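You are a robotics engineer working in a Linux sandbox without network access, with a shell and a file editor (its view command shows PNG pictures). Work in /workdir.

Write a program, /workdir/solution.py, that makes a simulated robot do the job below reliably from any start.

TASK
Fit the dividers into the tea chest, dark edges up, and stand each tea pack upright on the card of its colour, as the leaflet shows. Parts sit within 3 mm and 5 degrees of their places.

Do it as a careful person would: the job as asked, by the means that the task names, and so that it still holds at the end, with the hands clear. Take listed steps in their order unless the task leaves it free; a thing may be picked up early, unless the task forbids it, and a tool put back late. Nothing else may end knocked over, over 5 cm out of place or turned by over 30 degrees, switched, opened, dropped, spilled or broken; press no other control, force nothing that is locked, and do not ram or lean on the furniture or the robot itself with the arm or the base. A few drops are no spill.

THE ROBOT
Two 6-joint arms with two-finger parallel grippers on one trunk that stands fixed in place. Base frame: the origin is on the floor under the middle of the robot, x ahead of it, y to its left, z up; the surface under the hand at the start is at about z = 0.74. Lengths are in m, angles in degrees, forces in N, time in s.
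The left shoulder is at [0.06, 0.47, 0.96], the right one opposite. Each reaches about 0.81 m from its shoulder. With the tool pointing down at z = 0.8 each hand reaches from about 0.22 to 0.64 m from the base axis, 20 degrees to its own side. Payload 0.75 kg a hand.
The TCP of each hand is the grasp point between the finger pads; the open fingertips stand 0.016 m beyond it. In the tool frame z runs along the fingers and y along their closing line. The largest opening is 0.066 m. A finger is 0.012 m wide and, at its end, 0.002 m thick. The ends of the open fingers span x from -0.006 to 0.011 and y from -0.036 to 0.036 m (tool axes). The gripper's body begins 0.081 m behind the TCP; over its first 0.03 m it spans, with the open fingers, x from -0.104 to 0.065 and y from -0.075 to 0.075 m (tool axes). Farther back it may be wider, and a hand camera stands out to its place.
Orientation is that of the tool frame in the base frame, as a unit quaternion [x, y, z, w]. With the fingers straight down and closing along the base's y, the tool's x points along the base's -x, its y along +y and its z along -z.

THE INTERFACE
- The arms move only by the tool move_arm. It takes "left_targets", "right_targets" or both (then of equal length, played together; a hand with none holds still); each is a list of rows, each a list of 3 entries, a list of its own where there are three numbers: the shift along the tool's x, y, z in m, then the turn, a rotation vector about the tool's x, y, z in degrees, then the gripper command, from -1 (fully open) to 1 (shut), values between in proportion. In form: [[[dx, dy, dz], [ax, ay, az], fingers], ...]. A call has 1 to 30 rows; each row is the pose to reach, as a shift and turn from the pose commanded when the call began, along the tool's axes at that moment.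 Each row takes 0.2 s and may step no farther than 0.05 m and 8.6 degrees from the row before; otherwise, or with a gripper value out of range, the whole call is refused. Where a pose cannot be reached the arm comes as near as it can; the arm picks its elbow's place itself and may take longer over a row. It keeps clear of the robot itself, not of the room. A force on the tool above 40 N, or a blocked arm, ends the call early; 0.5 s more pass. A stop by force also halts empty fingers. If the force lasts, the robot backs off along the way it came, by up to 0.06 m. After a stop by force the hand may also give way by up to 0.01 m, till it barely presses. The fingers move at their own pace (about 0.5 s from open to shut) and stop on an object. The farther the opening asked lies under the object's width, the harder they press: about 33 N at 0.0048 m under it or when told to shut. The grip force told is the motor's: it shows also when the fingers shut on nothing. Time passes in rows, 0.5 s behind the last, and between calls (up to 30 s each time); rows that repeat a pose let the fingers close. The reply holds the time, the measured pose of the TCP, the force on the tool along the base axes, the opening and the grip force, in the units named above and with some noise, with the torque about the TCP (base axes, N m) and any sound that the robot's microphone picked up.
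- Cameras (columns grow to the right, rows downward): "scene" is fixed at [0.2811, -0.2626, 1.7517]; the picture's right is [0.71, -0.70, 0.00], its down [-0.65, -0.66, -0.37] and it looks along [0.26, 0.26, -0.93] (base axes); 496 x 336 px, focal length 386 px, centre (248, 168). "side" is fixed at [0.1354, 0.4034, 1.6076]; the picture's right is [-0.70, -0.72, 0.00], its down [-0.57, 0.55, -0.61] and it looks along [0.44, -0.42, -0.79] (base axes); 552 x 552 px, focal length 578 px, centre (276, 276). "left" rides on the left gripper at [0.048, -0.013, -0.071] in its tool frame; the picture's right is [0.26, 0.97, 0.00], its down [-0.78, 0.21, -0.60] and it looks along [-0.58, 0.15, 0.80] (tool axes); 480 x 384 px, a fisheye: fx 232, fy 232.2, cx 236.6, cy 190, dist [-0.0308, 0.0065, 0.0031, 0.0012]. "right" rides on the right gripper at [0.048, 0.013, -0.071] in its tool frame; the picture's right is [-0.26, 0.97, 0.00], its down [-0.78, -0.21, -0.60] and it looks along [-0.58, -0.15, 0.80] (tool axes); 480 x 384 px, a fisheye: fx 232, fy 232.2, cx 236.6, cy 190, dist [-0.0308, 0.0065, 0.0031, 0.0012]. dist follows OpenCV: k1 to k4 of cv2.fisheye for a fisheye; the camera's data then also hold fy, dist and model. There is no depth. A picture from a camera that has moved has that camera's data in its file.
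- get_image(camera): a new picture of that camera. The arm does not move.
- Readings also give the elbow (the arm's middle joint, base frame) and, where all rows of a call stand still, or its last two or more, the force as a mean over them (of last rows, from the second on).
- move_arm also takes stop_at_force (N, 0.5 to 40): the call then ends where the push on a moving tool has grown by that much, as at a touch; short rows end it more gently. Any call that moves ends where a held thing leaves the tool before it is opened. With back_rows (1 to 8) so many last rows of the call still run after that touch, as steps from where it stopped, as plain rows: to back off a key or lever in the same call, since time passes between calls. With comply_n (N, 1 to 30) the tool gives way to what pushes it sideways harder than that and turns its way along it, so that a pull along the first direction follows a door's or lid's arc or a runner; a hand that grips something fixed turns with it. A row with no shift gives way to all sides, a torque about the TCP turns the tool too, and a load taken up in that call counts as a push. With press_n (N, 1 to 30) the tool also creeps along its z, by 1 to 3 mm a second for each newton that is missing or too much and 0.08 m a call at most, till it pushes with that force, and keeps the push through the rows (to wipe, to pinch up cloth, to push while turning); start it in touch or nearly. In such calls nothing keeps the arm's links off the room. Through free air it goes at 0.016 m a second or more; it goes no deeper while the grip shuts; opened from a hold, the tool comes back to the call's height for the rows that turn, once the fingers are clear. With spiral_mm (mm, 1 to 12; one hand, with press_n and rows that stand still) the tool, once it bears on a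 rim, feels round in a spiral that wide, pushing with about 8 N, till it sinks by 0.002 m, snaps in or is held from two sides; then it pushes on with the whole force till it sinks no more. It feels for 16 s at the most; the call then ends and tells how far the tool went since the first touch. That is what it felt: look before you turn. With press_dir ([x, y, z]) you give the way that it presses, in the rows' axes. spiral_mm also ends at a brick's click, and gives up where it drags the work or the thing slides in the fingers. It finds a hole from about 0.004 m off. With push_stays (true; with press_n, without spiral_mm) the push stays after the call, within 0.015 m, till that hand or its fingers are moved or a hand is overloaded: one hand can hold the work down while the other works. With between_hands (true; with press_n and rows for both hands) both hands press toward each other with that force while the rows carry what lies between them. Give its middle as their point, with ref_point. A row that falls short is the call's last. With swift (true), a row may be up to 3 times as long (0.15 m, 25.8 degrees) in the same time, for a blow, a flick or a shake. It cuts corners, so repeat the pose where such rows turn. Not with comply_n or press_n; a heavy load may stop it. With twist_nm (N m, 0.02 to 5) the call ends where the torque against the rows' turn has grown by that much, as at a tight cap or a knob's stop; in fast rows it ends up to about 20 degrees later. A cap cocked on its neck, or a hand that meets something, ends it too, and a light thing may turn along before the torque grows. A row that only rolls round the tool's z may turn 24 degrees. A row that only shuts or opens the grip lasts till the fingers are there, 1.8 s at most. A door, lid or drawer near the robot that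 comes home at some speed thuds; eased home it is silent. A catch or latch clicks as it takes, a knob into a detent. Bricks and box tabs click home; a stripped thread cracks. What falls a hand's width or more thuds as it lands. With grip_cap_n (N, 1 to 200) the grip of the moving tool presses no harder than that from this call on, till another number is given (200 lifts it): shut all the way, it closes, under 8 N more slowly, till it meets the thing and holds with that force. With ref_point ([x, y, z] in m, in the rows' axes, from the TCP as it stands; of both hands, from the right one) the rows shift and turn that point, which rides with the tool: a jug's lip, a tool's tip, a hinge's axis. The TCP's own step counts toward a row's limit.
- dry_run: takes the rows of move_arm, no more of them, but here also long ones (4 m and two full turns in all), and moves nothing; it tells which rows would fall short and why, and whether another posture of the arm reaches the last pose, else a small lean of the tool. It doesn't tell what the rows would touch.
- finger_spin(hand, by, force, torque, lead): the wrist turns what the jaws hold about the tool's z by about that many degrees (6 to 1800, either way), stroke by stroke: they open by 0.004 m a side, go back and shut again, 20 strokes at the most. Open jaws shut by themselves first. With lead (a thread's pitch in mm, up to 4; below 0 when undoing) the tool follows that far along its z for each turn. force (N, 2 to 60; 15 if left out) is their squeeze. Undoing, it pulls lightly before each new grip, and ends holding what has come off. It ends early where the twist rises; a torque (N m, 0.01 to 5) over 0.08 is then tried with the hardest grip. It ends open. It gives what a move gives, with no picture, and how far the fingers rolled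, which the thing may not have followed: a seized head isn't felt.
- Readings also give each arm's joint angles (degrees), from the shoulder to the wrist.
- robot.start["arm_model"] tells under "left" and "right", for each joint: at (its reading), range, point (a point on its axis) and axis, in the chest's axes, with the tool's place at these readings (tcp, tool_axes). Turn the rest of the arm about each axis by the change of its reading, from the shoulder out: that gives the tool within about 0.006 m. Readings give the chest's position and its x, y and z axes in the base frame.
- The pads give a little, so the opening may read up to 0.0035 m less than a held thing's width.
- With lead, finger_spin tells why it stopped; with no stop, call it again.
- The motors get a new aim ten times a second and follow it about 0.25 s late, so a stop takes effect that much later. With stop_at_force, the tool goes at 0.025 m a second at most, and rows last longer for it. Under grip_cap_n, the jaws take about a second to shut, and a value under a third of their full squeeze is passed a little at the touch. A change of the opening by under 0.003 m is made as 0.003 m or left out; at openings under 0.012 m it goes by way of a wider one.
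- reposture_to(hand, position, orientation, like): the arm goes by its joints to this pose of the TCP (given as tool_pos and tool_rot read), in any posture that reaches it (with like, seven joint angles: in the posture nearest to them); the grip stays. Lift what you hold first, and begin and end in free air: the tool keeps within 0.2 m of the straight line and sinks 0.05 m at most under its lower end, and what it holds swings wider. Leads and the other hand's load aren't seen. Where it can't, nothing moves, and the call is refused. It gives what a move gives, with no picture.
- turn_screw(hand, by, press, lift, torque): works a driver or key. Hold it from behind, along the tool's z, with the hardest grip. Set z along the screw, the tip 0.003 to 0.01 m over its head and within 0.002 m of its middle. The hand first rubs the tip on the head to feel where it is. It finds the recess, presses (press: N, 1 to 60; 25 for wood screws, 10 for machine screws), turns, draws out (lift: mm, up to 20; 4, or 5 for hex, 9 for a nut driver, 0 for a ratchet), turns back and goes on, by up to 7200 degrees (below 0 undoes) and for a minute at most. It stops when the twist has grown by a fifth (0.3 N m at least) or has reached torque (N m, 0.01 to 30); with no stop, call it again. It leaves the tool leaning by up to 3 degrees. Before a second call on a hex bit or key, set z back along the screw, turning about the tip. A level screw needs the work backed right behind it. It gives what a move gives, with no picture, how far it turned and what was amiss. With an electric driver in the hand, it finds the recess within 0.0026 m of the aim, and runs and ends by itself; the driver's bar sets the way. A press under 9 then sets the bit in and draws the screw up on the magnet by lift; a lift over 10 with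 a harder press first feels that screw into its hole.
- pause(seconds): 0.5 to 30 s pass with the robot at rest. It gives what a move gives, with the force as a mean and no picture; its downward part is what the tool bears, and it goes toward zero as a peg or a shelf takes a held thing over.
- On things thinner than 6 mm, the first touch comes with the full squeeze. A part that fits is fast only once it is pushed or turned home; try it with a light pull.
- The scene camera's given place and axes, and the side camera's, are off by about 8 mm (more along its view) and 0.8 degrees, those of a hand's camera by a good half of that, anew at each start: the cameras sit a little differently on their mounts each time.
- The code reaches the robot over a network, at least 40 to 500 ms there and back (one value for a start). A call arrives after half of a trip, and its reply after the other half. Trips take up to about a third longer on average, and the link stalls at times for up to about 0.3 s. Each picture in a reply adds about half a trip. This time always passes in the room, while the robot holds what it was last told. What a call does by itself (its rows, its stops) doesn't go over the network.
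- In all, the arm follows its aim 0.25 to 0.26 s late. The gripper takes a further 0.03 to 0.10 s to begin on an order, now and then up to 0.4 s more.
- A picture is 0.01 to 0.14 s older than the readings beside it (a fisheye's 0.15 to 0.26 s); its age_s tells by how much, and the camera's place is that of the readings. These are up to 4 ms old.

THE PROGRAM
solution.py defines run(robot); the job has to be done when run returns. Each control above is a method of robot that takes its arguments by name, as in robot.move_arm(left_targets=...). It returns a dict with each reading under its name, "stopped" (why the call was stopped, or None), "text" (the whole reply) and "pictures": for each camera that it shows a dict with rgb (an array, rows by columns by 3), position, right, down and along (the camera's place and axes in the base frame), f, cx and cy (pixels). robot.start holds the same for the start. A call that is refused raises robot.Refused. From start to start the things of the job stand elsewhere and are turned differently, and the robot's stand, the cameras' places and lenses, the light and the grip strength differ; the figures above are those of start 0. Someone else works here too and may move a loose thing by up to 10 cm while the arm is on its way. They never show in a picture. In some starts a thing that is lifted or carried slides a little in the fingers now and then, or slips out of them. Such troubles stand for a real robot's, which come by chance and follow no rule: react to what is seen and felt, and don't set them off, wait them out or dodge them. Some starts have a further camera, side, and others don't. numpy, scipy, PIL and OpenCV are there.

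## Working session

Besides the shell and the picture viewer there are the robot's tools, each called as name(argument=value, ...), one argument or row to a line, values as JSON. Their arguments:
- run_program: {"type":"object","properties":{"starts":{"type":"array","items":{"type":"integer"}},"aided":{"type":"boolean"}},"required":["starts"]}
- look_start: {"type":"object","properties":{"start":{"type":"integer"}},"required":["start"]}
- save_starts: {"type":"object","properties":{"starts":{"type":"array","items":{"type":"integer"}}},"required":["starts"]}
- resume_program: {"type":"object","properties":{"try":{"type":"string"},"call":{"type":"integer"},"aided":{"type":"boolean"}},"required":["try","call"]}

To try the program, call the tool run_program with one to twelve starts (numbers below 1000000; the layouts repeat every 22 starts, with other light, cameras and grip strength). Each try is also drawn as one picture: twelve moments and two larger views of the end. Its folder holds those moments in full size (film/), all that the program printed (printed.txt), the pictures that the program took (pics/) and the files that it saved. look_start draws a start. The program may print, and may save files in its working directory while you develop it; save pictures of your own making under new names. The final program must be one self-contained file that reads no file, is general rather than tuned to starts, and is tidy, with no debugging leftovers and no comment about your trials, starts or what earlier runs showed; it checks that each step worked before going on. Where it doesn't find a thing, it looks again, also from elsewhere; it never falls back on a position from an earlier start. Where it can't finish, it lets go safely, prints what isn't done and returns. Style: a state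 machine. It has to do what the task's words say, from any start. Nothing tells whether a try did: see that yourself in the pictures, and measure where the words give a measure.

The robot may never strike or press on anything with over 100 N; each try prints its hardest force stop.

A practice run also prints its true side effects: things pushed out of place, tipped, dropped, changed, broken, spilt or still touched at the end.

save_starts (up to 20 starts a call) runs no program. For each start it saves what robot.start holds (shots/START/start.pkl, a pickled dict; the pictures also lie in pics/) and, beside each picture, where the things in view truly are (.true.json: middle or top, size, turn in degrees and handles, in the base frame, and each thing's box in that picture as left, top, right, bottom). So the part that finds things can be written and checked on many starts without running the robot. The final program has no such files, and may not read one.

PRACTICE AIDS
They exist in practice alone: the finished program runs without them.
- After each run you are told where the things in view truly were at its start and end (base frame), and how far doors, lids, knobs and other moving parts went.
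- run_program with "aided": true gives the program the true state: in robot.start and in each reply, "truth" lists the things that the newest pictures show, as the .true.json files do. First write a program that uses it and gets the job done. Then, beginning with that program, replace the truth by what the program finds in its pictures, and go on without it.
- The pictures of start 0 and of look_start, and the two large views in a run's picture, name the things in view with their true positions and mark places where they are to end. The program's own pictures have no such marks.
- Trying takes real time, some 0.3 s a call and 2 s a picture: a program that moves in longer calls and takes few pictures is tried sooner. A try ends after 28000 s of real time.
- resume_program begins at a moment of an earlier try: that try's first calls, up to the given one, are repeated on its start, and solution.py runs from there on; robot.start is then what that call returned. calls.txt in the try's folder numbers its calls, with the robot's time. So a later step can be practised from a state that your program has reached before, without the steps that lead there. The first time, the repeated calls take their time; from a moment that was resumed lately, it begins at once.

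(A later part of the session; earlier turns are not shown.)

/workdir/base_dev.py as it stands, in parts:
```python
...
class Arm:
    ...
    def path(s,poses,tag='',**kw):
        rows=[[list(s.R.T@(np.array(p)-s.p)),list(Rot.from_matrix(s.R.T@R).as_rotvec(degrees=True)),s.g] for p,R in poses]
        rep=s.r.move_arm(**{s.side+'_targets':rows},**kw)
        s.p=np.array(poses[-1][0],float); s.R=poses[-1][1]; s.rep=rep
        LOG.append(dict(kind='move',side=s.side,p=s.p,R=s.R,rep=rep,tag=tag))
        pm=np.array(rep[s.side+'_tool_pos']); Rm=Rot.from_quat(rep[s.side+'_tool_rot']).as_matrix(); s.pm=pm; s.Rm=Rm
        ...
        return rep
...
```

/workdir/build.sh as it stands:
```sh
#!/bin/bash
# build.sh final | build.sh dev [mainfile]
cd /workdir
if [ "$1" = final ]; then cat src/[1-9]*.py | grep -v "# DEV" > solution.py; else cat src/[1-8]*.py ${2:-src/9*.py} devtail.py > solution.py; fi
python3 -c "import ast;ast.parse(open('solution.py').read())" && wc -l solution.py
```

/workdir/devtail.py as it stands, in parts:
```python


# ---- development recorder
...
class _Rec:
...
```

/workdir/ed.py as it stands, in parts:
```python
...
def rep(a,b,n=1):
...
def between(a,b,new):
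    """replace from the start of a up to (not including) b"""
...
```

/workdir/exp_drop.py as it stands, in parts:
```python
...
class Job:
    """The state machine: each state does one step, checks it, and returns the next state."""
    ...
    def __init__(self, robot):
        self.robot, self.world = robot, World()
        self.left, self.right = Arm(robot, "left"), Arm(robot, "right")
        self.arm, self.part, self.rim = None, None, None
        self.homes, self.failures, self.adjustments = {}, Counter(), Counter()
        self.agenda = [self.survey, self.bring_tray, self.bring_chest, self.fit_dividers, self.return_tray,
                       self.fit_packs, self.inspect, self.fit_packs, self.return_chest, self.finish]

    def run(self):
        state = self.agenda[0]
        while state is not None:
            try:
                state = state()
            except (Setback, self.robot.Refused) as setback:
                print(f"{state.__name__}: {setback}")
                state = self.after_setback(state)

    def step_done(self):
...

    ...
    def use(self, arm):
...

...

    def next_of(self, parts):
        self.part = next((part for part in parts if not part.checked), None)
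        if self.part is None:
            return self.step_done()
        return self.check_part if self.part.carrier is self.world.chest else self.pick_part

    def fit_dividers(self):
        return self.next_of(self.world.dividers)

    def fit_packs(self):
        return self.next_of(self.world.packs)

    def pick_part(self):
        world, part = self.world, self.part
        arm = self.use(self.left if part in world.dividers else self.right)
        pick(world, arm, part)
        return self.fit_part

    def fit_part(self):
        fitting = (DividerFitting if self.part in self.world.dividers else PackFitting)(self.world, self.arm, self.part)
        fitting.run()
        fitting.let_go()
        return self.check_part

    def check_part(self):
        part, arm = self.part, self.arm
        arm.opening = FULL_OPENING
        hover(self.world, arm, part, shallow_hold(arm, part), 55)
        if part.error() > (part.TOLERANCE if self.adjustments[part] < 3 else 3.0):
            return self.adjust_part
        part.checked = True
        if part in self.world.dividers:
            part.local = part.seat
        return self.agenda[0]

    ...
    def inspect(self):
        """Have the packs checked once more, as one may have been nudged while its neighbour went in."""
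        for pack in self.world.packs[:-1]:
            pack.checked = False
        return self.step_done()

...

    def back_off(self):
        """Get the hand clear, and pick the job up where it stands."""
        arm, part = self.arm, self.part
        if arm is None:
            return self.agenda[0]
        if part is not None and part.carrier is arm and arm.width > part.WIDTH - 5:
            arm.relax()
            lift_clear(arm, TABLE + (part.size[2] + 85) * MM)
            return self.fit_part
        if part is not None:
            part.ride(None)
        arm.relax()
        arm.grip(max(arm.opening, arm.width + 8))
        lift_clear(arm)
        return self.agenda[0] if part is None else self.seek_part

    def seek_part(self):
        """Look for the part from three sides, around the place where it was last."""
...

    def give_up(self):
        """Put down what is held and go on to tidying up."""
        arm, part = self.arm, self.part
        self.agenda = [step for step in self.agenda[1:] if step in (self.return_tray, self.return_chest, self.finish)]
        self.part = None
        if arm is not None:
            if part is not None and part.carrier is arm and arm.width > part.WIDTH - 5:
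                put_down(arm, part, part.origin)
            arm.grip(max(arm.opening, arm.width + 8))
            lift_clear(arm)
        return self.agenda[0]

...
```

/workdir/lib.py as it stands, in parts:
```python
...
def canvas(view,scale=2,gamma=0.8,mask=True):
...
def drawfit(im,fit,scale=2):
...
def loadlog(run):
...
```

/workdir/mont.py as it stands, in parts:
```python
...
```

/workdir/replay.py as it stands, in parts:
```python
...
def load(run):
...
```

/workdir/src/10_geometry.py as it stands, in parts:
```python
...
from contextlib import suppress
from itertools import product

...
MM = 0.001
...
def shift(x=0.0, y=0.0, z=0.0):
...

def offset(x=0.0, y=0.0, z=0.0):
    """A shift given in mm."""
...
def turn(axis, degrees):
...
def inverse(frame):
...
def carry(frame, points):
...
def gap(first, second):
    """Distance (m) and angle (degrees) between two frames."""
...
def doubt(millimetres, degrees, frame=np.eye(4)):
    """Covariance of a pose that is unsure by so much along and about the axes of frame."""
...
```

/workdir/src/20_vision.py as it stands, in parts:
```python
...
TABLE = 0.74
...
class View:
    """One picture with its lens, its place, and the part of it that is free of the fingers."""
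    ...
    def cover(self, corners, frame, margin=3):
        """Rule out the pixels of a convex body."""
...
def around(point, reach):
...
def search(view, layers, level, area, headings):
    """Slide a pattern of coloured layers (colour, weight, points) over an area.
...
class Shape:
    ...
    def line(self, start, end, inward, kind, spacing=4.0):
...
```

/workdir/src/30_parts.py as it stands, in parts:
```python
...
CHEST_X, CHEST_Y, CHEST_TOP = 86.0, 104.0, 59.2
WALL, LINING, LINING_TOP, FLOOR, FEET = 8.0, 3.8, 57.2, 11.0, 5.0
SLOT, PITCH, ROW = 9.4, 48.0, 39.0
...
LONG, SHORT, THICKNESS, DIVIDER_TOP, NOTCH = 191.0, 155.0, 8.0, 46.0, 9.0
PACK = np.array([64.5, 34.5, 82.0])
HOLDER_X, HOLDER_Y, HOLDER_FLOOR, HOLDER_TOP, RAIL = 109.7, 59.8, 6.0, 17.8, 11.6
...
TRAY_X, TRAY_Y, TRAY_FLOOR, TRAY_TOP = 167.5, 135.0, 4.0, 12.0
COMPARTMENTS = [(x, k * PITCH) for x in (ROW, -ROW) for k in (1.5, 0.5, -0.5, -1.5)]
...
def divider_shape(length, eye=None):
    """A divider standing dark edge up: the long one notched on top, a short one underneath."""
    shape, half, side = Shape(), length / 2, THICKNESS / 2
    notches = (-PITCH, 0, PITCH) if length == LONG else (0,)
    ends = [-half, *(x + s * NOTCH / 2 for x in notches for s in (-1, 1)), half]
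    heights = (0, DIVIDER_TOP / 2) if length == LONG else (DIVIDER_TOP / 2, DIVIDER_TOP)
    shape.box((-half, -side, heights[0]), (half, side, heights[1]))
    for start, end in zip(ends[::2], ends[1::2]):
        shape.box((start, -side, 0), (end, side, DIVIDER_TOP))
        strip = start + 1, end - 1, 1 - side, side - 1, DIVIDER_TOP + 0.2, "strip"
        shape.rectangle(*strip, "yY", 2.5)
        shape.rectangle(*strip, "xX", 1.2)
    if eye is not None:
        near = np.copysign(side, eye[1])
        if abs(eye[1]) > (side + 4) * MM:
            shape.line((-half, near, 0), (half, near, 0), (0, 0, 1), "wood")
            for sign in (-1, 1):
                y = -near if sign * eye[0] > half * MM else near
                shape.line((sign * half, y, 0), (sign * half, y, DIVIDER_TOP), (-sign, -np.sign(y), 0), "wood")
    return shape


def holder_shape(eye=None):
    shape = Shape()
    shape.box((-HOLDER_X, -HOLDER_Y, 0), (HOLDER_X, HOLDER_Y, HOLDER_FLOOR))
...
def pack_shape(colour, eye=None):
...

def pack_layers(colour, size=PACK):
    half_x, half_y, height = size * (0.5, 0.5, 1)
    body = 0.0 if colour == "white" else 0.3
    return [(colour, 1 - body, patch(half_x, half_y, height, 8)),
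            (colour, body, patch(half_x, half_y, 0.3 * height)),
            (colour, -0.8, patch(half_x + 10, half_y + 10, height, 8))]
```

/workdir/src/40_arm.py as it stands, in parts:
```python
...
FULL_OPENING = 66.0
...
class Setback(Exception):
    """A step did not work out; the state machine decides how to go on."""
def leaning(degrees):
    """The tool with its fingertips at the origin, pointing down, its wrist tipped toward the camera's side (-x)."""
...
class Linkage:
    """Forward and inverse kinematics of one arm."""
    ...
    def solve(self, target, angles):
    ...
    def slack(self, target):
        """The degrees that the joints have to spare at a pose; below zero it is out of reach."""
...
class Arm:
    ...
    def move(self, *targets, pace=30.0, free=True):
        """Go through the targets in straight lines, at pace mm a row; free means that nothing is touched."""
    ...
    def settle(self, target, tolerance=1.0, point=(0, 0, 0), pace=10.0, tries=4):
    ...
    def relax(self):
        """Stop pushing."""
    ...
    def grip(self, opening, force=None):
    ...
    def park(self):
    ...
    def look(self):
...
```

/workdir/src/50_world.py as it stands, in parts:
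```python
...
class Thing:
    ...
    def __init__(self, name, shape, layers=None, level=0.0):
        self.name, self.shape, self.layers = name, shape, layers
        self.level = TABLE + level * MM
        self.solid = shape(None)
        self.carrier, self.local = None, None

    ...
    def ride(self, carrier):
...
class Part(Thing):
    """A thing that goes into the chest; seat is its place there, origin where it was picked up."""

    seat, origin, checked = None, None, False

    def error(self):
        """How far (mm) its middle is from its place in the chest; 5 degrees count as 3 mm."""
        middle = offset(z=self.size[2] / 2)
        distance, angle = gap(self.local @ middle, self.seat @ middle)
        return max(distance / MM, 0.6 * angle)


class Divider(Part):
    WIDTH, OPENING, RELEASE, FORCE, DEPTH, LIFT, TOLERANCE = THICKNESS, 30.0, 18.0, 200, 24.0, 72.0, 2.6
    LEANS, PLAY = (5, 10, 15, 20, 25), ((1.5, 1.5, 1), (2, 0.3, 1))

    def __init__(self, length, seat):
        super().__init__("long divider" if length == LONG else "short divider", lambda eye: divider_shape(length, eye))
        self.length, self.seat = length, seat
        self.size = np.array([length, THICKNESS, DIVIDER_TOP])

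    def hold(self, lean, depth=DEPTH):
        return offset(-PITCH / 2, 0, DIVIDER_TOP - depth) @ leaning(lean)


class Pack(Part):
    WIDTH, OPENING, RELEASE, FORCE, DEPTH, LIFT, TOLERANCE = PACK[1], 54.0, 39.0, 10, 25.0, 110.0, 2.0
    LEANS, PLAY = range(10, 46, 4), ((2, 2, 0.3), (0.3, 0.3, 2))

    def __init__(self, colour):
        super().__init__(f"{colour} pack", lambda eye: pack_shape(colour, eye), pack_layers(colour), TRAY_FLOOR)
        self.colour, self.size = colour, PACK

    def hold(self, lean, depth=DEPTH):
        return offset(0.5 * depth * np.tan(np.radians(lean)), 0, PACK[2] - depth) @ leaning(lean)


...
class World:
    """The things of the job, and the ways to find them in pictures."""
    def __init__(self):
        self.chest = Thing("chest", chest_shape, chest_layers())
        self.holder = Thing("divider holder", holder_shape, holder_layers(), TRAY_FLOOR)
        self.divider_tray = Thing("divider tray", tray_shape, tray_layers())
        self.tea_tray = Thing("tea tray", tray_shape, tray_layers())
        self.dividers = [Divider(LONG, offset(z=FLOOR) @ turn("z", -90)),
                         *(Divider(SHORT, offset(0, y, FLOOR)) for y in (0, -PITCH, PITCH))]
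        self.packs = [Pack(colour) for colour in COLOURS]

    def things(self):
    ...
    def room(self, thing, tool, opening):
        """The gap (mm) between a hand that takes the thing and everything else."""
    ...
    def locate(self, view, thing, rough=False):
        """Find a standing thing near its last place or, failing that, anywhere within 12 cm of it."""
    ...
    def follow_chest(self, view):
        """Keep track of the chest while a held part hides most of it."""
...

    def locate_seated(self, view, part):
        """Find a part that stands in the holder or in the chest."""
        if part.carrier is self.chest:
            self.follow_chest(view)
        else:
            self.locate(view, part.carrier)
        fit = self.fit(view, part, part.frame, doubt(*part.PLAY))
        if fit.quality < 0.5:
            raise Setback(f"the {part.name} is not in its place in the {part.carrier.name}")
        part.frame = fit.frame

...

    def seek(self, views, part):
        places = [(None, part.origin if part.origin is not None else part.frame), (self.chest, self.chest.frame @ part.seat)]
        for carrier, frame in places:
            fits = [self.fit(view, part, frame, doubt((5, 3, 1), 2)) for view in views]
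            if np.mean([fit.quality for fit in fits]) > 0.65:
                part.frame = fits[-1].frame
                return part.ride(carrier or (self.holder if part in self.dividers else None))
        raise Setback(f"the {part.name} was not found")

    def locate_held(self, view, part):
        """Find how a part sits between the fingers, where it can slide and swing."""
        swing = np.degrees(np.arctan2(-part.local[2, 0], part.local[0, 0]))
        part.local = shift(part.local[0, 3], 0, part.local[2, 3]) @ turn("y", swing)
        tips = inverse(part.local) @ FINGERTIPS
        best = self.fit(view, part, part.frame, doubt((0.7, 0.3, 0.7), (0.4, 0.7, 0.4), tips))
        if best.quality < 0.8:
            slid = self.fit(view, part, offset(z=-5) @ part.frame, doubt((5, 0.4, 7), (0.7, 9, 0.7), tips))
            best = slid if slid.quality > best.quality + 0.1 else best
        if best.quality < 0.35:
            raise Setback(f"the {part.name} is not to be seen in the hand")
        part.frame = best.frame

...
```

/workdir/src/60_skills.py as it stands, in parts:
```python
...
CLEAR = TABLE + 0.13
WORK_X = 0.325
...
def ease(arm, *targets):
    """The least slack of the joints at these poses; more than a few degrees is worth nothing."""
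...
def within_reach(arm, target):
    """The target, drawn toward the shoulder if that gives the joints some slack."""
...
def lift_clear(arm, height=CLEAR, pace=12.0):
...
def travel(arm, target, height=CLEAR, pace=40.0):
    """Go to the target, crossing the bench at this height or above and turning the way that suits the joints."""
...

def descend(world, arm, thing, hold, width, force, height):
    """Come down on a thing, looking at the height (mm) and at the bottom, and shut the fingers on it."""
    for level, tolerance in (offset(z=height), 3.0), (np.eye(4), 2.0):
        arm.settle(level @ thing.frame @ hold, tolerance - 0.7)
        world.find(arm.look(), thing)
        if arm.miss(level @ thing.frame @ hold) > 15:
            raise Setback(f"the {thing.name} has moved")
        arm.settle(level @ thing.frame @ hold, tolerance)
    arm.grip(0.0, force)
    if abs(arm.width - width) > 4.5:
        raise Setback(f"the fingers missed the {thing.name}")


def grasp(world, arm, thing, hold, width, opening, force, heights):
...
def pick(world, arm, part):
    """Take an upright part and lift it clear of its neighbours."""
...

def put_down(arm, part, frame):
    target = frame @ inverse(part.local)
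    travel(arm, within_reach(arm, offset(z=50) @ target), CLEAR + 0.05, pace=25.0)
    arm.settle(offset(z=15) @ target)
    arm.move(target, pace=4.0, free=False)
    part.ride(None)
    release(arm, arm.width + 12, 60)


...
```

View /workdir/v/m.png

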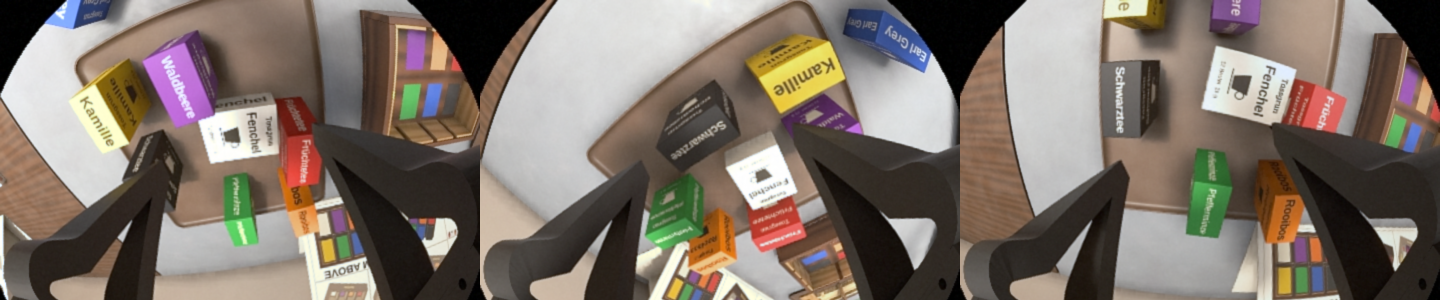

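```bash
cd /workdir && cp -r src src_v2 && cat > /tmp/e.py <<'E'
import sys; sys.path.insert(0,'/workdir')
from ed import *
rep('''(-sign, -np.sign(y), 0), "wood")
''','''(-sign, -np.sign(y), 0), "wood")
        if abs(eye[1]) > eye[2]:
            shape.line((-half, near, DIVIDER_TOP), (half, near, DIVIDER_TOP), (0, 0, -1), "wood")
            for x, sign in product(notches, (-1, 1)):
                shape.line(*((x + sign * NOTCH / 2, near, DIVIDER_TOP - z) for z in heights), (sign, 0, 0), "light", 1.5)
''')
between('    def seek(self','    def locate_held','''    def landings(self, view, part, spot):
        """The poses in which a part may have come down near a spot, judged by its colour."""
        view = deepcopy(view)
        for thing in [self.holder, *self.dividers] if part in self.dividers else []:
            for frame, low, high in thing.solid.boxes if thing is not part else []:
                view.cover(list(product(*zip(low, high))), thing.frame @ frame, 1)
        for attitude, level in product(part.ATTITUDES, (TRAY_FLOOR, TRAY_FLOOR + HOLDER_TOP, CHEST_TOP)):
            size = abs(attitude[:3, :3]) @ part.size
            found, score = search(view, box_layers(part.colour, size), TABLE + level * MM, around(spot, 0.1), range(-90, 90, 6))
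            if score > 0.1:
                yield found @ offset(z=size[2] / 2) @ attitude @ offset(z=-part.size[2] / 2)

    def seek(self, views, part):
        """Find a part that has left the hand: the pose on which the views agree best."""
        def refined(frame):
            covariance = doubt(5, (10, 3, 3), offset(z=part.size[2] / 2))
            for view in views:
                fit = self.fit(view, part, frame, covariance)
                frame, covariance = fit.frame, 4 * fit.covariance + doubt(1, 1)
            return np.mean([self.fit(view, part, frame, doubt(0.7, 0.5)).quality for view in views]), frame

        guesses = [part.origin, self.chest.frame @ part.seat, *self.landings(views[0], part, part.frame[:2, 3])]
        self.dev = [refined(g) for g in guesses]  # DEV
        return  # DEV
        quality, frame = max(map(refined, guesses), key=itemgetter(0))

''')
rep('def pack_layers(colour, size=PACK)','def box_layers(colour, size)')
rep('pack_layers(colour), TRAY','box_layers(colour, PACK), TRAY')
rep('from itertools','from copy import deepcopy\nfrom itertools')
rep('''((1.5, 1.5, 1), (2, 0.3, 1))
''','''((1.5, 1.5, 1), (2, 0.3, 1))
    ATTITUDES, colour = (np.eye(4), turn("x", 90), turn("x", -90)), "wood"
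''')
rep('''((2, 2, 0.3), (0.3, 0.3, 2))
''','''((2, 2, 0.3), (0.3, 0.3, 2))
    ATTITUDES = np.eye(4), turn("x", 90), turn("y", 90)
''')
E
python3 /tmp/e.py; cat > t_seek.py <<'E'
from lib import *
import glob
ims=[]
for f in sorted(glob.glob('runs/022*/data.pkl')):
    known={}
    for d in pickle.load(open(f,'rb')):
        if sys.argv[1] not in d['name']: continue
        w=World(); w.packs=[next(p for p in w.packs if p.colour==c) for c in d['order']]
        for p,c in zip(w.packs,COMPARTMENTS): p.seat=offset(*c,FLOOR)
        for k,(t,F) in enumerate(zip(w.things(),d['frames'])): t.frame=known.get(k,F)
        part=w.things()[d['k']]; part.origin=d['origin']; V=[]
        for x in d['views']:
            v=View.__new__(View); v.__dict__=x; v.rgb=v.rgb.astype(np.float32); V.append(v)
        V=[V[2],V[0],V[1]]
        t0=time.time(); w.seek(V,part); o=sorted(enumerate(w.dev),key=lambda x:-x[1][0]); q,F=o[0][1]; known[d['k']]=F
        c=carry(F,(0,0,part.size[2]/2*MM))
        T=[t for t in d['truth'] if ('divider' in t['name'] and 'holder' not in t['name'] and 'tray' not in t['name']) or 'pack' in t['name']]
        t=min(T,key=lambda t:np.linalg.norm(c-t['centre']))
        print(f[13:18],d['name'],[(i,round(x[0],2),int(np.degrees(np.arccos(x[1][2,2])))) for i,x in o[:3]],'err',((c-t['centre'])*1e3).round(),t['name'][:8],t['tilt'],'%.0fs'%(time.time()-t0))
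        im=canvas(V[0],1,mask=False); drawfit(im,w.fit(V[0],part,F,doubt(.7,.5)),1); ims.append(im[:260,60:420])
ims+=[ims[0]*0]*(-len(ims)%4)
cv2.imwrite('v/m.png',np.vstack([np.hstack(ims[i:i+4]) for i in range(0,len(ims),4)]))
E
python3 t_seek.py divider | sed 's/np.float64//g'
```

```text
t1/da long divider [(6, (0.85), 90), (5, (0.85), 90), (8, (0.43), 90)] err [ 7. -5. -4.] long div 90 4s
t1/da short divider [(6, (0.8), 91), (9, (0.56), 87), (7, (0.35), 89)] err [ 7. -5. -4.] short di 90 3s
t13/d long divider [(8, (0.95), 90), (9, (0.95), 90), (6, (0.62), 89)] err [ 6.  0. -1.] long div 90 4s
t13/d short divider [(5, (0.73), 86), (6, (0.72), 87), (9, (0.6), 90)] err [ 4. -2. -2.] short di 90 3s
t3/da long divider [(5, (0.75), 90), (6, (0.75), 90), (8, (0.53), 91)] err [-2. -1. -3.] long div 90 4s
t3/da short divider [(9, (0.76), 88), (10, (0.45), 90), (8, (0.33), 101)] err [-2. -1. -3.] short di 90 3s
t30/d short divider [(10, (0.6), 94), (9, (0.48), 80), (8, (0.43), 86)] err [-14.  -2.  12.] long div 20 3s
t30/d short divider [(0, (0.85), 16), (3, (0.85), 16), (4, (0.78), 18)] err [ 0. -3. -3.] short di 15 3s
t8/da short divider [(6, (0.78), 88), (9, (0.61), 88), (7, (0.46), 93)] err [-0. -4. -3.] short di 90 3s
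t8/da short divider [(9, (0.76), 106), (8, (0.75), 107), (6, (0.55), 68)] err [ 1. -4. -4.] short di 105 3s
```

View /workdir/v/m.png

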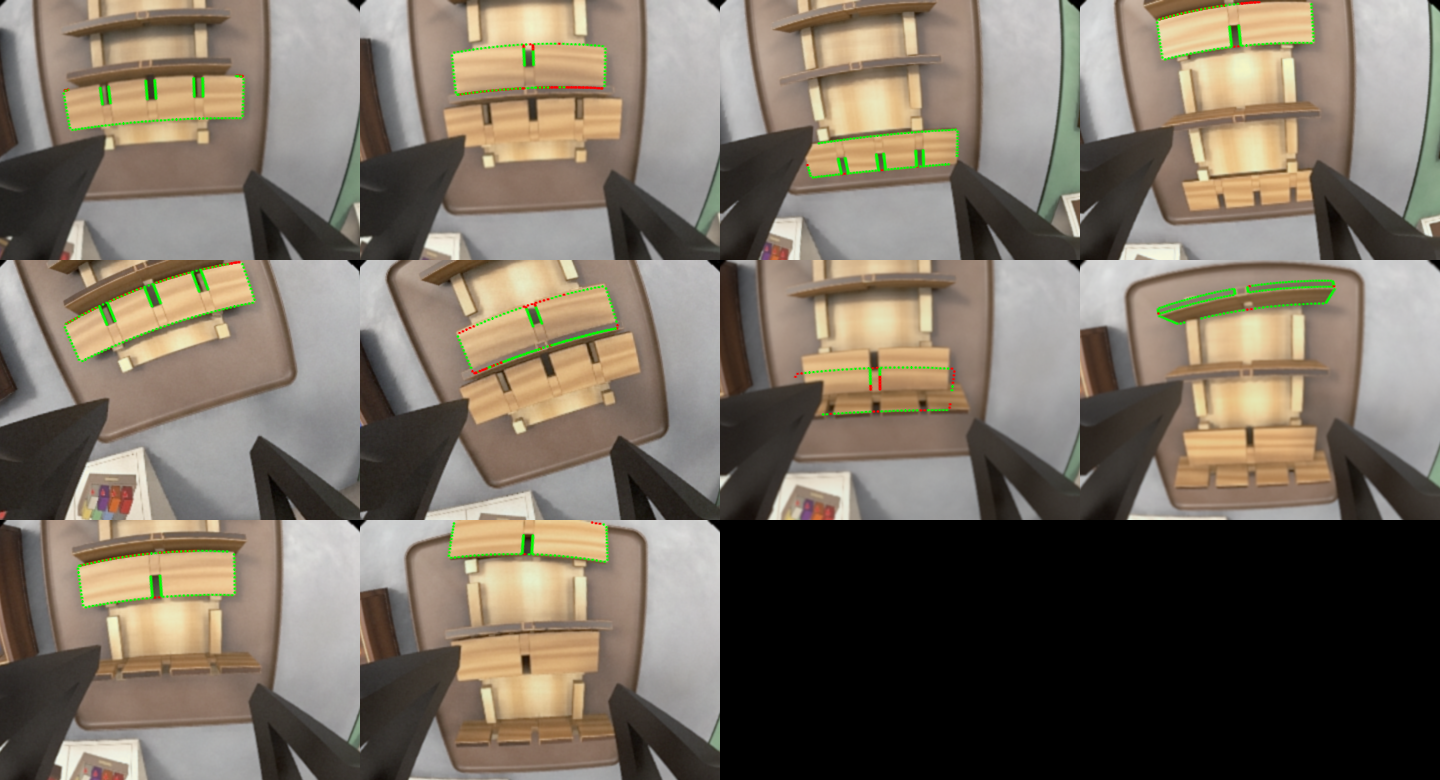

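```bash
cd /workdir && python3 t_seek.py pack | sed 's/np.float64//g; s/[(),]//g'; python3 -c "
import cv2; i=cv2.imread('v/m.png'); cv2.imwrite('v/m.png',cv2.resize(i,None,fx=.8,fy=.8,interpolation=3))"
```

```text
t1/da white pack [0 0.87 0 2 0.87 0 3 0.87 0] err [ 1. -3. -1.] white te 0 4s
t1/da yellow pack [3 0.87 0 2 0.87 0 9 0.68 89] err [-1. -4. -1.] yellow t 0 3s
t13/d orange pack [2 0.93 0 0 0.93 0 3 0.93 0] err [6. 3. 1.] orange t 0 4s
t13/d white pack [5 0.91 91 6 0.91 91 0 0.5 5] err [5. 2. 3.] white te 90 4s
t3/da white pack [2 0.81 0 3 0.81 0 9 0.51 89] err [-3. -2. -1.] white te 0 4s
t8/da red pack [0 0.91 1 2 0.91 1 3 0.91 1] err [-4. -3.  1.] red tea  0 4s
t8/da green pack [3 0.84 1 2 0.84 1 8 0.53 89] err [-3. -2. -0.] green te 0 4s
t8/da white pack [2 0.89 1 3 0.89 1 8 0.7 86] err [-5. -3.  2.] white te 0 3s
```

View /workdir/v/m.png

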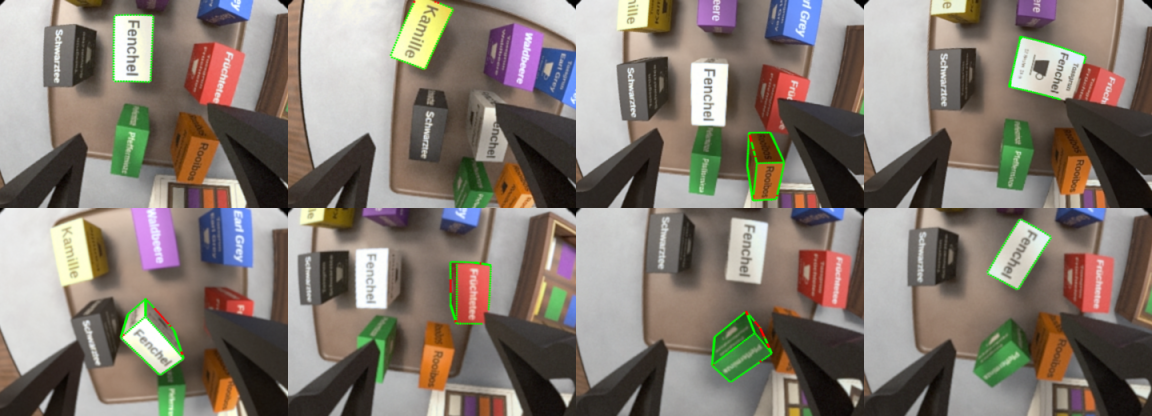

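```bash
cd /workdir && cat > /tmp/o.py <<'E'
import sys; sys.path.insert(0,'/workdir')
from lib import *
st=loadlog('022_start1')[0][2]; L,R=Linkage(st,'left'),Linkage(st,'right'); d=Divider(SHORT,np.eye(4))
for s,spin,lean in product((1,-1),(0,180),(0,25)):
    hold=offset(36,0,23)@turn('x',-90*s)@turn('y',lean)@turn('z',spin)@leaning(0); out=[]
    for yaw,roll,pitch in product(range(-60,61,20),(30,45,60),(-20,0,20)):
        F=shift(.33,0,.95)@turn('z',yaw)@turn('y',pitch)@turn('x',roll)@turn('z',90-90*s)
        T=[(L,F@hold),(L,F@hold@offset(z=-50)),(R,F@d.hold(20)),(R,F@offset(z=70)@d.hold(20))]
        out.append((round(min(k.slack(t) for k,t in T)),yaw,roll,pitch,L.solve(T[0][1],L.zero).round(),R.solve(T[2][1],R.zero).round()))
    print(s,spin,lean,*max(out,key=lambda o:o[0]),'| roll45 pitch0:',[o[0] for o in out if o[2:4]==(45,0)])
E
python3 /tmp/o.py
```

```text
1 0 0 42 0 30 20 [40. 28. 90. 74. 53.  7.] [55. 16. 86. 17. 54. 58.] | roll45 pitch0: [-35, 7, 16, 3, 17, 11, 21]
1 0 25 41 40 60 -20 [54. 21. 80.  7. 52. 80.] [ 39.  20. 112.  94.  56. -68.] | roll45 pitch0: [-74, -55, -30, 3, 19, 24, 4]
1 180 0 45 60 45 -20 [ 72.  21.  88. -52.  56. -31.] [ 38.  22.  97.  69.  61. -59.] | roll45 pitch0: [-32, -7, -14, -28, 16, 12, 26]
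1 180 25 41 40 60 -20 [ 55.  21.  80.   6.  52. -99.] [ 39.  20. 112.  94.  56. -68.] | roll45 pitch0: [-72, -52, -28, -26, 19, 24, 4]
-1 0 0 38 -40 30 -20 [ 41.  23.  98.  71.  66. 133.] [ 60.  15.  88.  -3.  49. -89.] | roll45 pitch0: [3, 1, -11, -32, -15, -35, -61]
-1 0 25 43 -60 30 -20 [ 38.  25. 105.  85.  70. 111.] [ 65.  16.  86. -17.  54. -58.] | roll45 pitch0: [3, 13, -18, -20, -15, -35, -61]
-1 180 0 42 -20 30 0 [ 44.  20.  99.  71.  56. -17.] [  46.   22.   81.   35.   62. -132.] | roll45 pitch0: [3, 15, 18, -20, -15, -35, -61]
-1 180 25 43 -60 30 -20 [ 38.  25. 103.  85.  70. -68.] [ 65.  16.  86. -17.  54. -58.] | roll45 pitch0: [3, 15, 8, -20, -15, -35, -61]
```

```bash
cd /workdir && grep -n "def landings" -A32 src/50_world.py | cut -c1-140 && grep -n "def swing\|def within_reach\|TIGHTEST" src/*.py
```

```text
180:    def landings(self, view, part, spot):
181-        """The poses in which a part may have come down near a spot, judged by its colour."""
182-        view = deepcopy(view)
183-        for thing in [self.holder, *self.dividers] if part in self.dividers else []:
184-            for frame, low, high in thing.solid.boxes if thing is not part else []:
185-                view.cover(list(product(*zip(low, high))), thing.frame @ frame, 1)
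186-        for attitude, level in product(part.ATTITUDES, (TRAY_FLOOR, TRAY_FLOOR + HOLDER_TOP, CHEST_TOP)):
187-            size = abs(attitude[:3, :3]) @ part.size
188-            found, score = search(view, box_layers(part.colour, size), TABLE + level * MM, around(spot, 0.1), range(-90, 90, 6))
189-            if score > 0.1:
190-                yield found @ offset(z=size[2] / 2) @ attitude @ offset(z=-part.size[2] / 2)
191-
192-    def seek(self, views, part):
193-        """Find a part that has left the hand: the pose on which the views agree best."""
194-        def refined(frame):
195-            covariance = doubt(5, (10, 3, 3), offset(z=part.size[2] / 2))
196-            for view in views:
197-                fit = self.fit(view, part, frame, covariance)
198-                frame, covariance = fit.frame, 4 * fit.covariance + doubt(1, 1)
199-            return np.mean([self.fit(view, part, frame, doubt(0.7, 0.5)).quality for view in views]), frame
200-
201-        guesses = [part.origin, self.chest.frame @ part.seat, *self.landings(views[0], part, part.frame[:2, 3])]
202-        self.dev = [refined(g) for g in guesses]  # DEV
203-        return  # DEV
204-        quality, frame = max(map(refined, guesses), key=itemgetter(0))
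205-
206-    def locate_held(self, view, part):
207-        """Find how a part sits between the fingers, where it can slide and swing."""
208-        swing = np.degrees(np.arctan2(-part.local[2, 0], part.local[0, 0]))
209-        part.local = shift(part.local[0, 3], 0, part.local[2, 3]) @ turn("y", swing)
210-        tips = inverse(part.local) @ FINGERTIPS
211-        best = self.fit(view, part, part.frame, doubt((0.7, 0.3, 0.7), (0.4, 0.7, 0.4), tips))
212-        if best.quality < 0.8:
src/40_arm.py:24:    TIGHTEST_ELBOW, STRAIGHTEST_WRIST = 155.0, 11.0
src/40_arm.py:30:        self.limits[2, 1], self.limits[4, 0] = self.TIGHTEST_ELBOW, self.STRAIGHTEST_WRIST
src/40_arm.py:154:    def swing(self, target):
src/60_skills.py:15:def within_reach(arm, target):
```

```bash
cd /workdir && cat > /tmp/e.py <<'E'
import sys; sys.path.insert(0,'/workdir')
from ed import *
between('    def locate_seated','    def locate_held','''    def refine(self, view, part, covariance):
        fit = self.fit(view, part, part.frame, covariance)
        if fit.quality < 0.5:
            raise Setback(f"the {part.name} is not where it was")
        part.frame = fit.frame

    def find(self, view, thing):
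        """Find a thing again: in the chest, in the holder, where it fell, or standing free."""
        if thing.carrier is self.chest:
            self.follow_chest(view)
        elif thing.carrier is self.holder:
            self.locate(view, self.holder)
        elif not thing.astray:
            return self.locate(view, thing)
        self.refine(view, thing, doubt(*thing.PLAY) if thing.carrier else doubt(2.5, 1.5, thing.middle))

    def landings(self, view, part, reach):
        """The poses in which a part may have come down near its last place, judged by its colour."""
        view, area = deepcopy(view), around(part.frame[:2, 3], reach)
        if part in self.dividers:
            for thing in {self.holder, *self.dividers} - {part}:
                for frame, low, high in thing.solid.boxes:
                    view.cover(list(product(*zip(low, high))), thing.frame @ frame, 1)
        for attitude, level in product(part.ATTITUDES, (TRAY_FLOOR, TRAY_FLOOR + HOLDER_TOP, CHEST_TOP)):
            size = abs(attitude[:3, :3]) @ part.size
            found, score = search(view, box_layers(part.colour, size), TABLE + level * MM, area, range(-90, 90, 6))
            if score > 0.1:
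                yield found @ offset(z=size[2] / 2) @ attitude @ inverse(part.middle)

    def seek(self, views, part, reach):
        """Find a lost part: the pose on which the views agree best."""
        def agreement(frame, covariance=doubt(0.7, 0.5)):
            return np.mean([self.fit(view, part, frame, covariance).quality for view in views])

        def refined(frame):
            covariance = doubt(5, (10, 3, 3), part.middle)
            for view in views:
                fit = self.fit(view, part, frame, covariance)
                frame, covariance = fit.frame, 4 * fit.covariance + doubt(1, 1)
            return frame

        seat = self.chest.frame @ part.seat
        guesses = [part.frame, part.origin, seat, *self.landings(views[0], part, reach)]
        best = max((refined(guess) for guess in guesses if guess is not None), key=agreement)
        if agreement(seat, doubt(*part.PLAY)) > max(0.55, agreement(best) - 0.08):
            part.carrier, part.local = self.chest, part.seat
        elif agreement(best) > 0.62:
            part.carrier, part.local, part.astray = None, best, True
        else:
            raise Setback(f"the {part.name} was not found")

''')
rep('self.carrier, self.local = None, None','self.carrier, self.local, self.astray = None, None, False')
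between('    seat, origin, checked = None','class Divider(','''    def __init__(self, name, shape, colour, size, seat=None):
        super().__init__(name, shape, box_layers(colour, size), TRAY_FLOOR)
        self.colour, self.size, self.middle = colour, size, offset(z=size[2] / 2)
        self.seat, self.origin, self.checked = seat, None, False

    def lying(self):
        return self.frame[2, 2] < 0.75

    def error(self):
        """How far (mm) its middle is from its place in the chest; 5 degrees count as 3 mm."""
        distance, angle = gap(self.local @ self.middle, self.seat @ self.middle)
        return max(distance / MM, 0.6 * angle)


''')
between('    ATTITUDES, colour = (np','class Pack(','''    ATTITUDES = np.eye(4), turn("x", 90), turn("x", -90)

    def __init__(self, name, length, seat):
        size = np.array([length, THICKNESS, DIVIDER_TOP])
        super().__init__(f"{name} divider", lambda eye: divider_shape(length, eye), "wood", size, seat)
        self.length = length

    def hold(self, lean, depth=DEPTH):
        return offset(-PITCH / 2, 0, DIVIDER_TOP - depth) @ leaning(lean)

    def flat_holds(self):
        """The ways to take it across its height while it lies on a face."""
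        face = self.middle @ turn("x", -90 * np.sign(self.frame[2, 1]))
        for x, lean, end, spin in product((PITCH / 2, self.length / 2 - 9), (0, 25), (-1, 1), (0, 180)):
            yield face @ offset(end * x, 0, -2.5) @ turn("y", end * lean) @ turn("z", spin) @ leaning(0)


''')
rep('''        super().__init__(f"{colour} pack", lambda eye: pack_shape(colour, eye), box_layers(colour, PACK), TRAY_FLOOR)
        self.colour, self.size = colour, PACK
''','''        super().__init__(f"{colour} pack", lambda eye: pack_shape(colour, eye), colour, PACK)
''')
between('        self.dividers = [Divider(LONG','        self.packs = [Pack(colour) for','''        self.dividers = [Divider("long", LONG, offset(z=FLOOR) @ turn("z", -90))] + [
            Divider(name, SHORT, offset(0, y, FLOOR)) for name, y in (("middle", 0), ("right", -PITCH), ("left", PITCH))]
''')
rep('''    arm.grip(0.0, force)
    if abs(arm.width - width) > 4.5:
        raise Setback(f"the fingers missed the {thing.name}")
''','''    shut(arm, thing, width, force)
''')
rep('''def descend(''','''def shut(arm, thing, width, force):
    arm.grip(0.0, force)
    if abs(arm.width - width) > 4.5:
        raise Setback(f"the fingers missed the {thing.name}")


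def descend(''')
rep('''def put_down(''','''def pick_flat(world, arm, divider):
    """Take a divider that has fallen on its face."""
    def merit(hold):
        tool = divider.frame @ hold
        return ease(arm, tool, offset(z=45) @ tool) + 2 * min(0.0, world.room(divider, tool, opening) + 1)

    opening = DIVIDER_TOP + 9
    grasp(world, arm, divider, max(divider.flat_holds(), key=merit), DIVIDER_TOP, opening, divider.FORCE, (80, 45))
    divider.origin = divider.frame
    divider.ride(arm)
    lift_clear(arm)


def hand_over(world, left, right, divider):
    """The right hand takes, by its faces, a divider that the left one holds across its height."""
    if inverse(divider.local)[0, 3] < 0:
        divider.local = divider.local @ turn("z", 180)
    if divider.length == LONG:
        divider.seat = offset(z=FLOOR) @ turn("z", 90)
    held, hold = inverse(divider.local), divider.hold(20)
    meetings = (shift(WORK_X, 0, CLEAR + 0.1) @ turn("xyz", angles) @ turn("z", flip) for flip, *angles
                in product((0, 180), (30, 45, 60), (-20, 0, 20), range(-60, 61, 20)))
    meeting = max(meetings, key=lambda frame: min(left.linkage.slack(frame @ held), right.linkage.slack(frame @ hold)))
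    travel(left, meeting @ held, meeting[2, 3], pace=25.0)
    try:
        right.opening = divider.OPENING
        travel(right, divider.frame @ offset(z=70) @ hold)
        for height in (35, 0):
            world.refine(right.look(), divider, doubt(3, 2.5, held))
            right.settle(divider.frame @ offset(z=height) @ hold)
        shut(right, divider, divider.WIDTH, divider.FORCE)
        divider.ride(right)
    finally:
        free = left if divider.carrier is right else right
        free.grip(FULL_OPENING)
        free.move(free.frame @ offset(z=-70), pace=12.0)
        free.park()


def put_down(''')
# job
between('        self.agenda = [self.survey','    def run(self):\n        state','''        self.agenda = [self.survey, self.bring_tray, self.bring_chest, self.fit_long_divider, self.fit_short_dividers,
                       self.return_tray, self.fit_packs, self.inspect, self.fit_packs, self.return_chest, self.finish]

''')
between('    def next_of','    def fit_part','''    def next_of(self, parts):
        """Go on with the next of these parts; one that has fallen over waits till its neighbours are gone."""
        self.part = min((part for part in parts if not part.checked), key=Part.lying, default=None)
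        if self.part is None:
            return self.step_done()
        if self.part.carrier is self.world.chest:
            return self.check_part
        return self.pick_fallen if self.part.lying() else self.pick_part

    def fit_long_divider(self):
        return self.next_of(self.world.dividers[:1])

    def fit_short_dividers(self):
        return self.next_of(self.world.dividers[1:])

    def fit_packs(self):
        return self.next_of(self.world.packs)

    def pick_part(self):
        pick(self.world, self.use(self.left if self.part in self.world.dividers else self.right), self.part)
        return self.fit_part

    def pick_fallen(self):
        if self.part in self.world.packs:
            raise Setback(f"the {self.part.name} lies on its side")
        pick_flat(self.world, self.use(self.left), self.part)
        return self.change_hands

    def change_hands(self):
        hand_over(self.world, self.left, self.right, self.part)
        self.arm = self.right
        return self.fit_part

''')
rep('self.world.packs[:-1]','self.world.packs')
between('    def back_off','    def give_up','''    def holding(self):
        return self.part is not None and self.part.carrier is self.arm and self.arm.width > self.part.WIDTH - 5

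    def back_off(self):
        """Get the hand clear, and pick the job up where it stands."""
        arm, part = self.arm, self.part
        if arm is None:
            return self.agenda[0]
        arm.relax()
        if self.holding():
            lift_clear(arm, TABLE + (part.size[2] + 85) * MM)
            return self.change_hands if arm.width > part.WIDTH + 30 else self.fit_part
        if part is not None and part.carrier is arm:
            part.ride(None)
        arm.grip(max(arm.opening, arm.width + 8))
        lift_clear(arm)
        return self.agenda[0] if part is None else self.seek_part

    def seek_part(self):
        """Look for the part from three sides; each new attempt looks from higher up and farther around."""
        attempt = self.failures[self.seek_part, self.part]
        spot = shift(*self.part.frame[:2, 3], TABLE + 0.04 * attempt)
        views = [self.view(spot, *place) for place in ((40, 0, 190, 20, -5), (-70, -50, 180, 0, 10), (-10, 100, 180, 70, 5))]
        self.world.seek(views, self.part, 0.1 + 0.06 * attempt)
        return self.agenda[0]

''')
between('''        arm, part = self.arm, self.part
        self.agenda = [step''','            arm.grip(max(arm.opening, arm.width + 8))\n            lift_clear(arm)\n        return self.agenda[0]\n\n    # ---','''        arm, held, self.part = self.arm, self.holding() and self.part, None
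        self.agenda = [step for step in self.agenda[1:] if step in (self.return_tray, self.return_chest, self.finish)]
        if arm is not None:
            if held:
                put_down(arm, held, held.origin)
''')
E
python3 /tmp/e.py && cat src/90_job.py > exp_drop.py && cat >> exp_drop.py <<'E'

def run(robot):
    job=Job(robot); w=job.world; job.agenda=job.agenda[:6]+job.agenda[-2:]
    rng=np.random.default_rng(int(abs(robot.start['left_tool_pos'][0])*1e6))
    todo={w.dividers[0],w.dividers[rng.integers(1,4)]}; fp=job.fit_part
    def fit_part():
        part,arm=job.part,job.arm
        if part in todo:
            todo.remove(part); s=rng.choice([-1,1])
            T=part.origin@offset(rng.normal()*6,-s*rng.uniform(8,14),rng.uniform(22,40))@turn('z',rng.normal()*3)@turn('x',s*rng.uniform(10,18))
            arm.move(within_reach(arm,T@inverse(part.local)),pace=12.); arm.grip(arm.width+14); part.ride(None); lift_clear(arm); arm.grip(0.)
            raise Setback('test drop '+part.name)
        return fp()
    job.fit_part=fit_part; job.run()
E
sed -n '/^def run(robot):$/,$p' exp_drop.py | tail -n +3 > tail_drop.py; ./build.sh dev exp_drop.py
```

```text
1660 solution.py
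```

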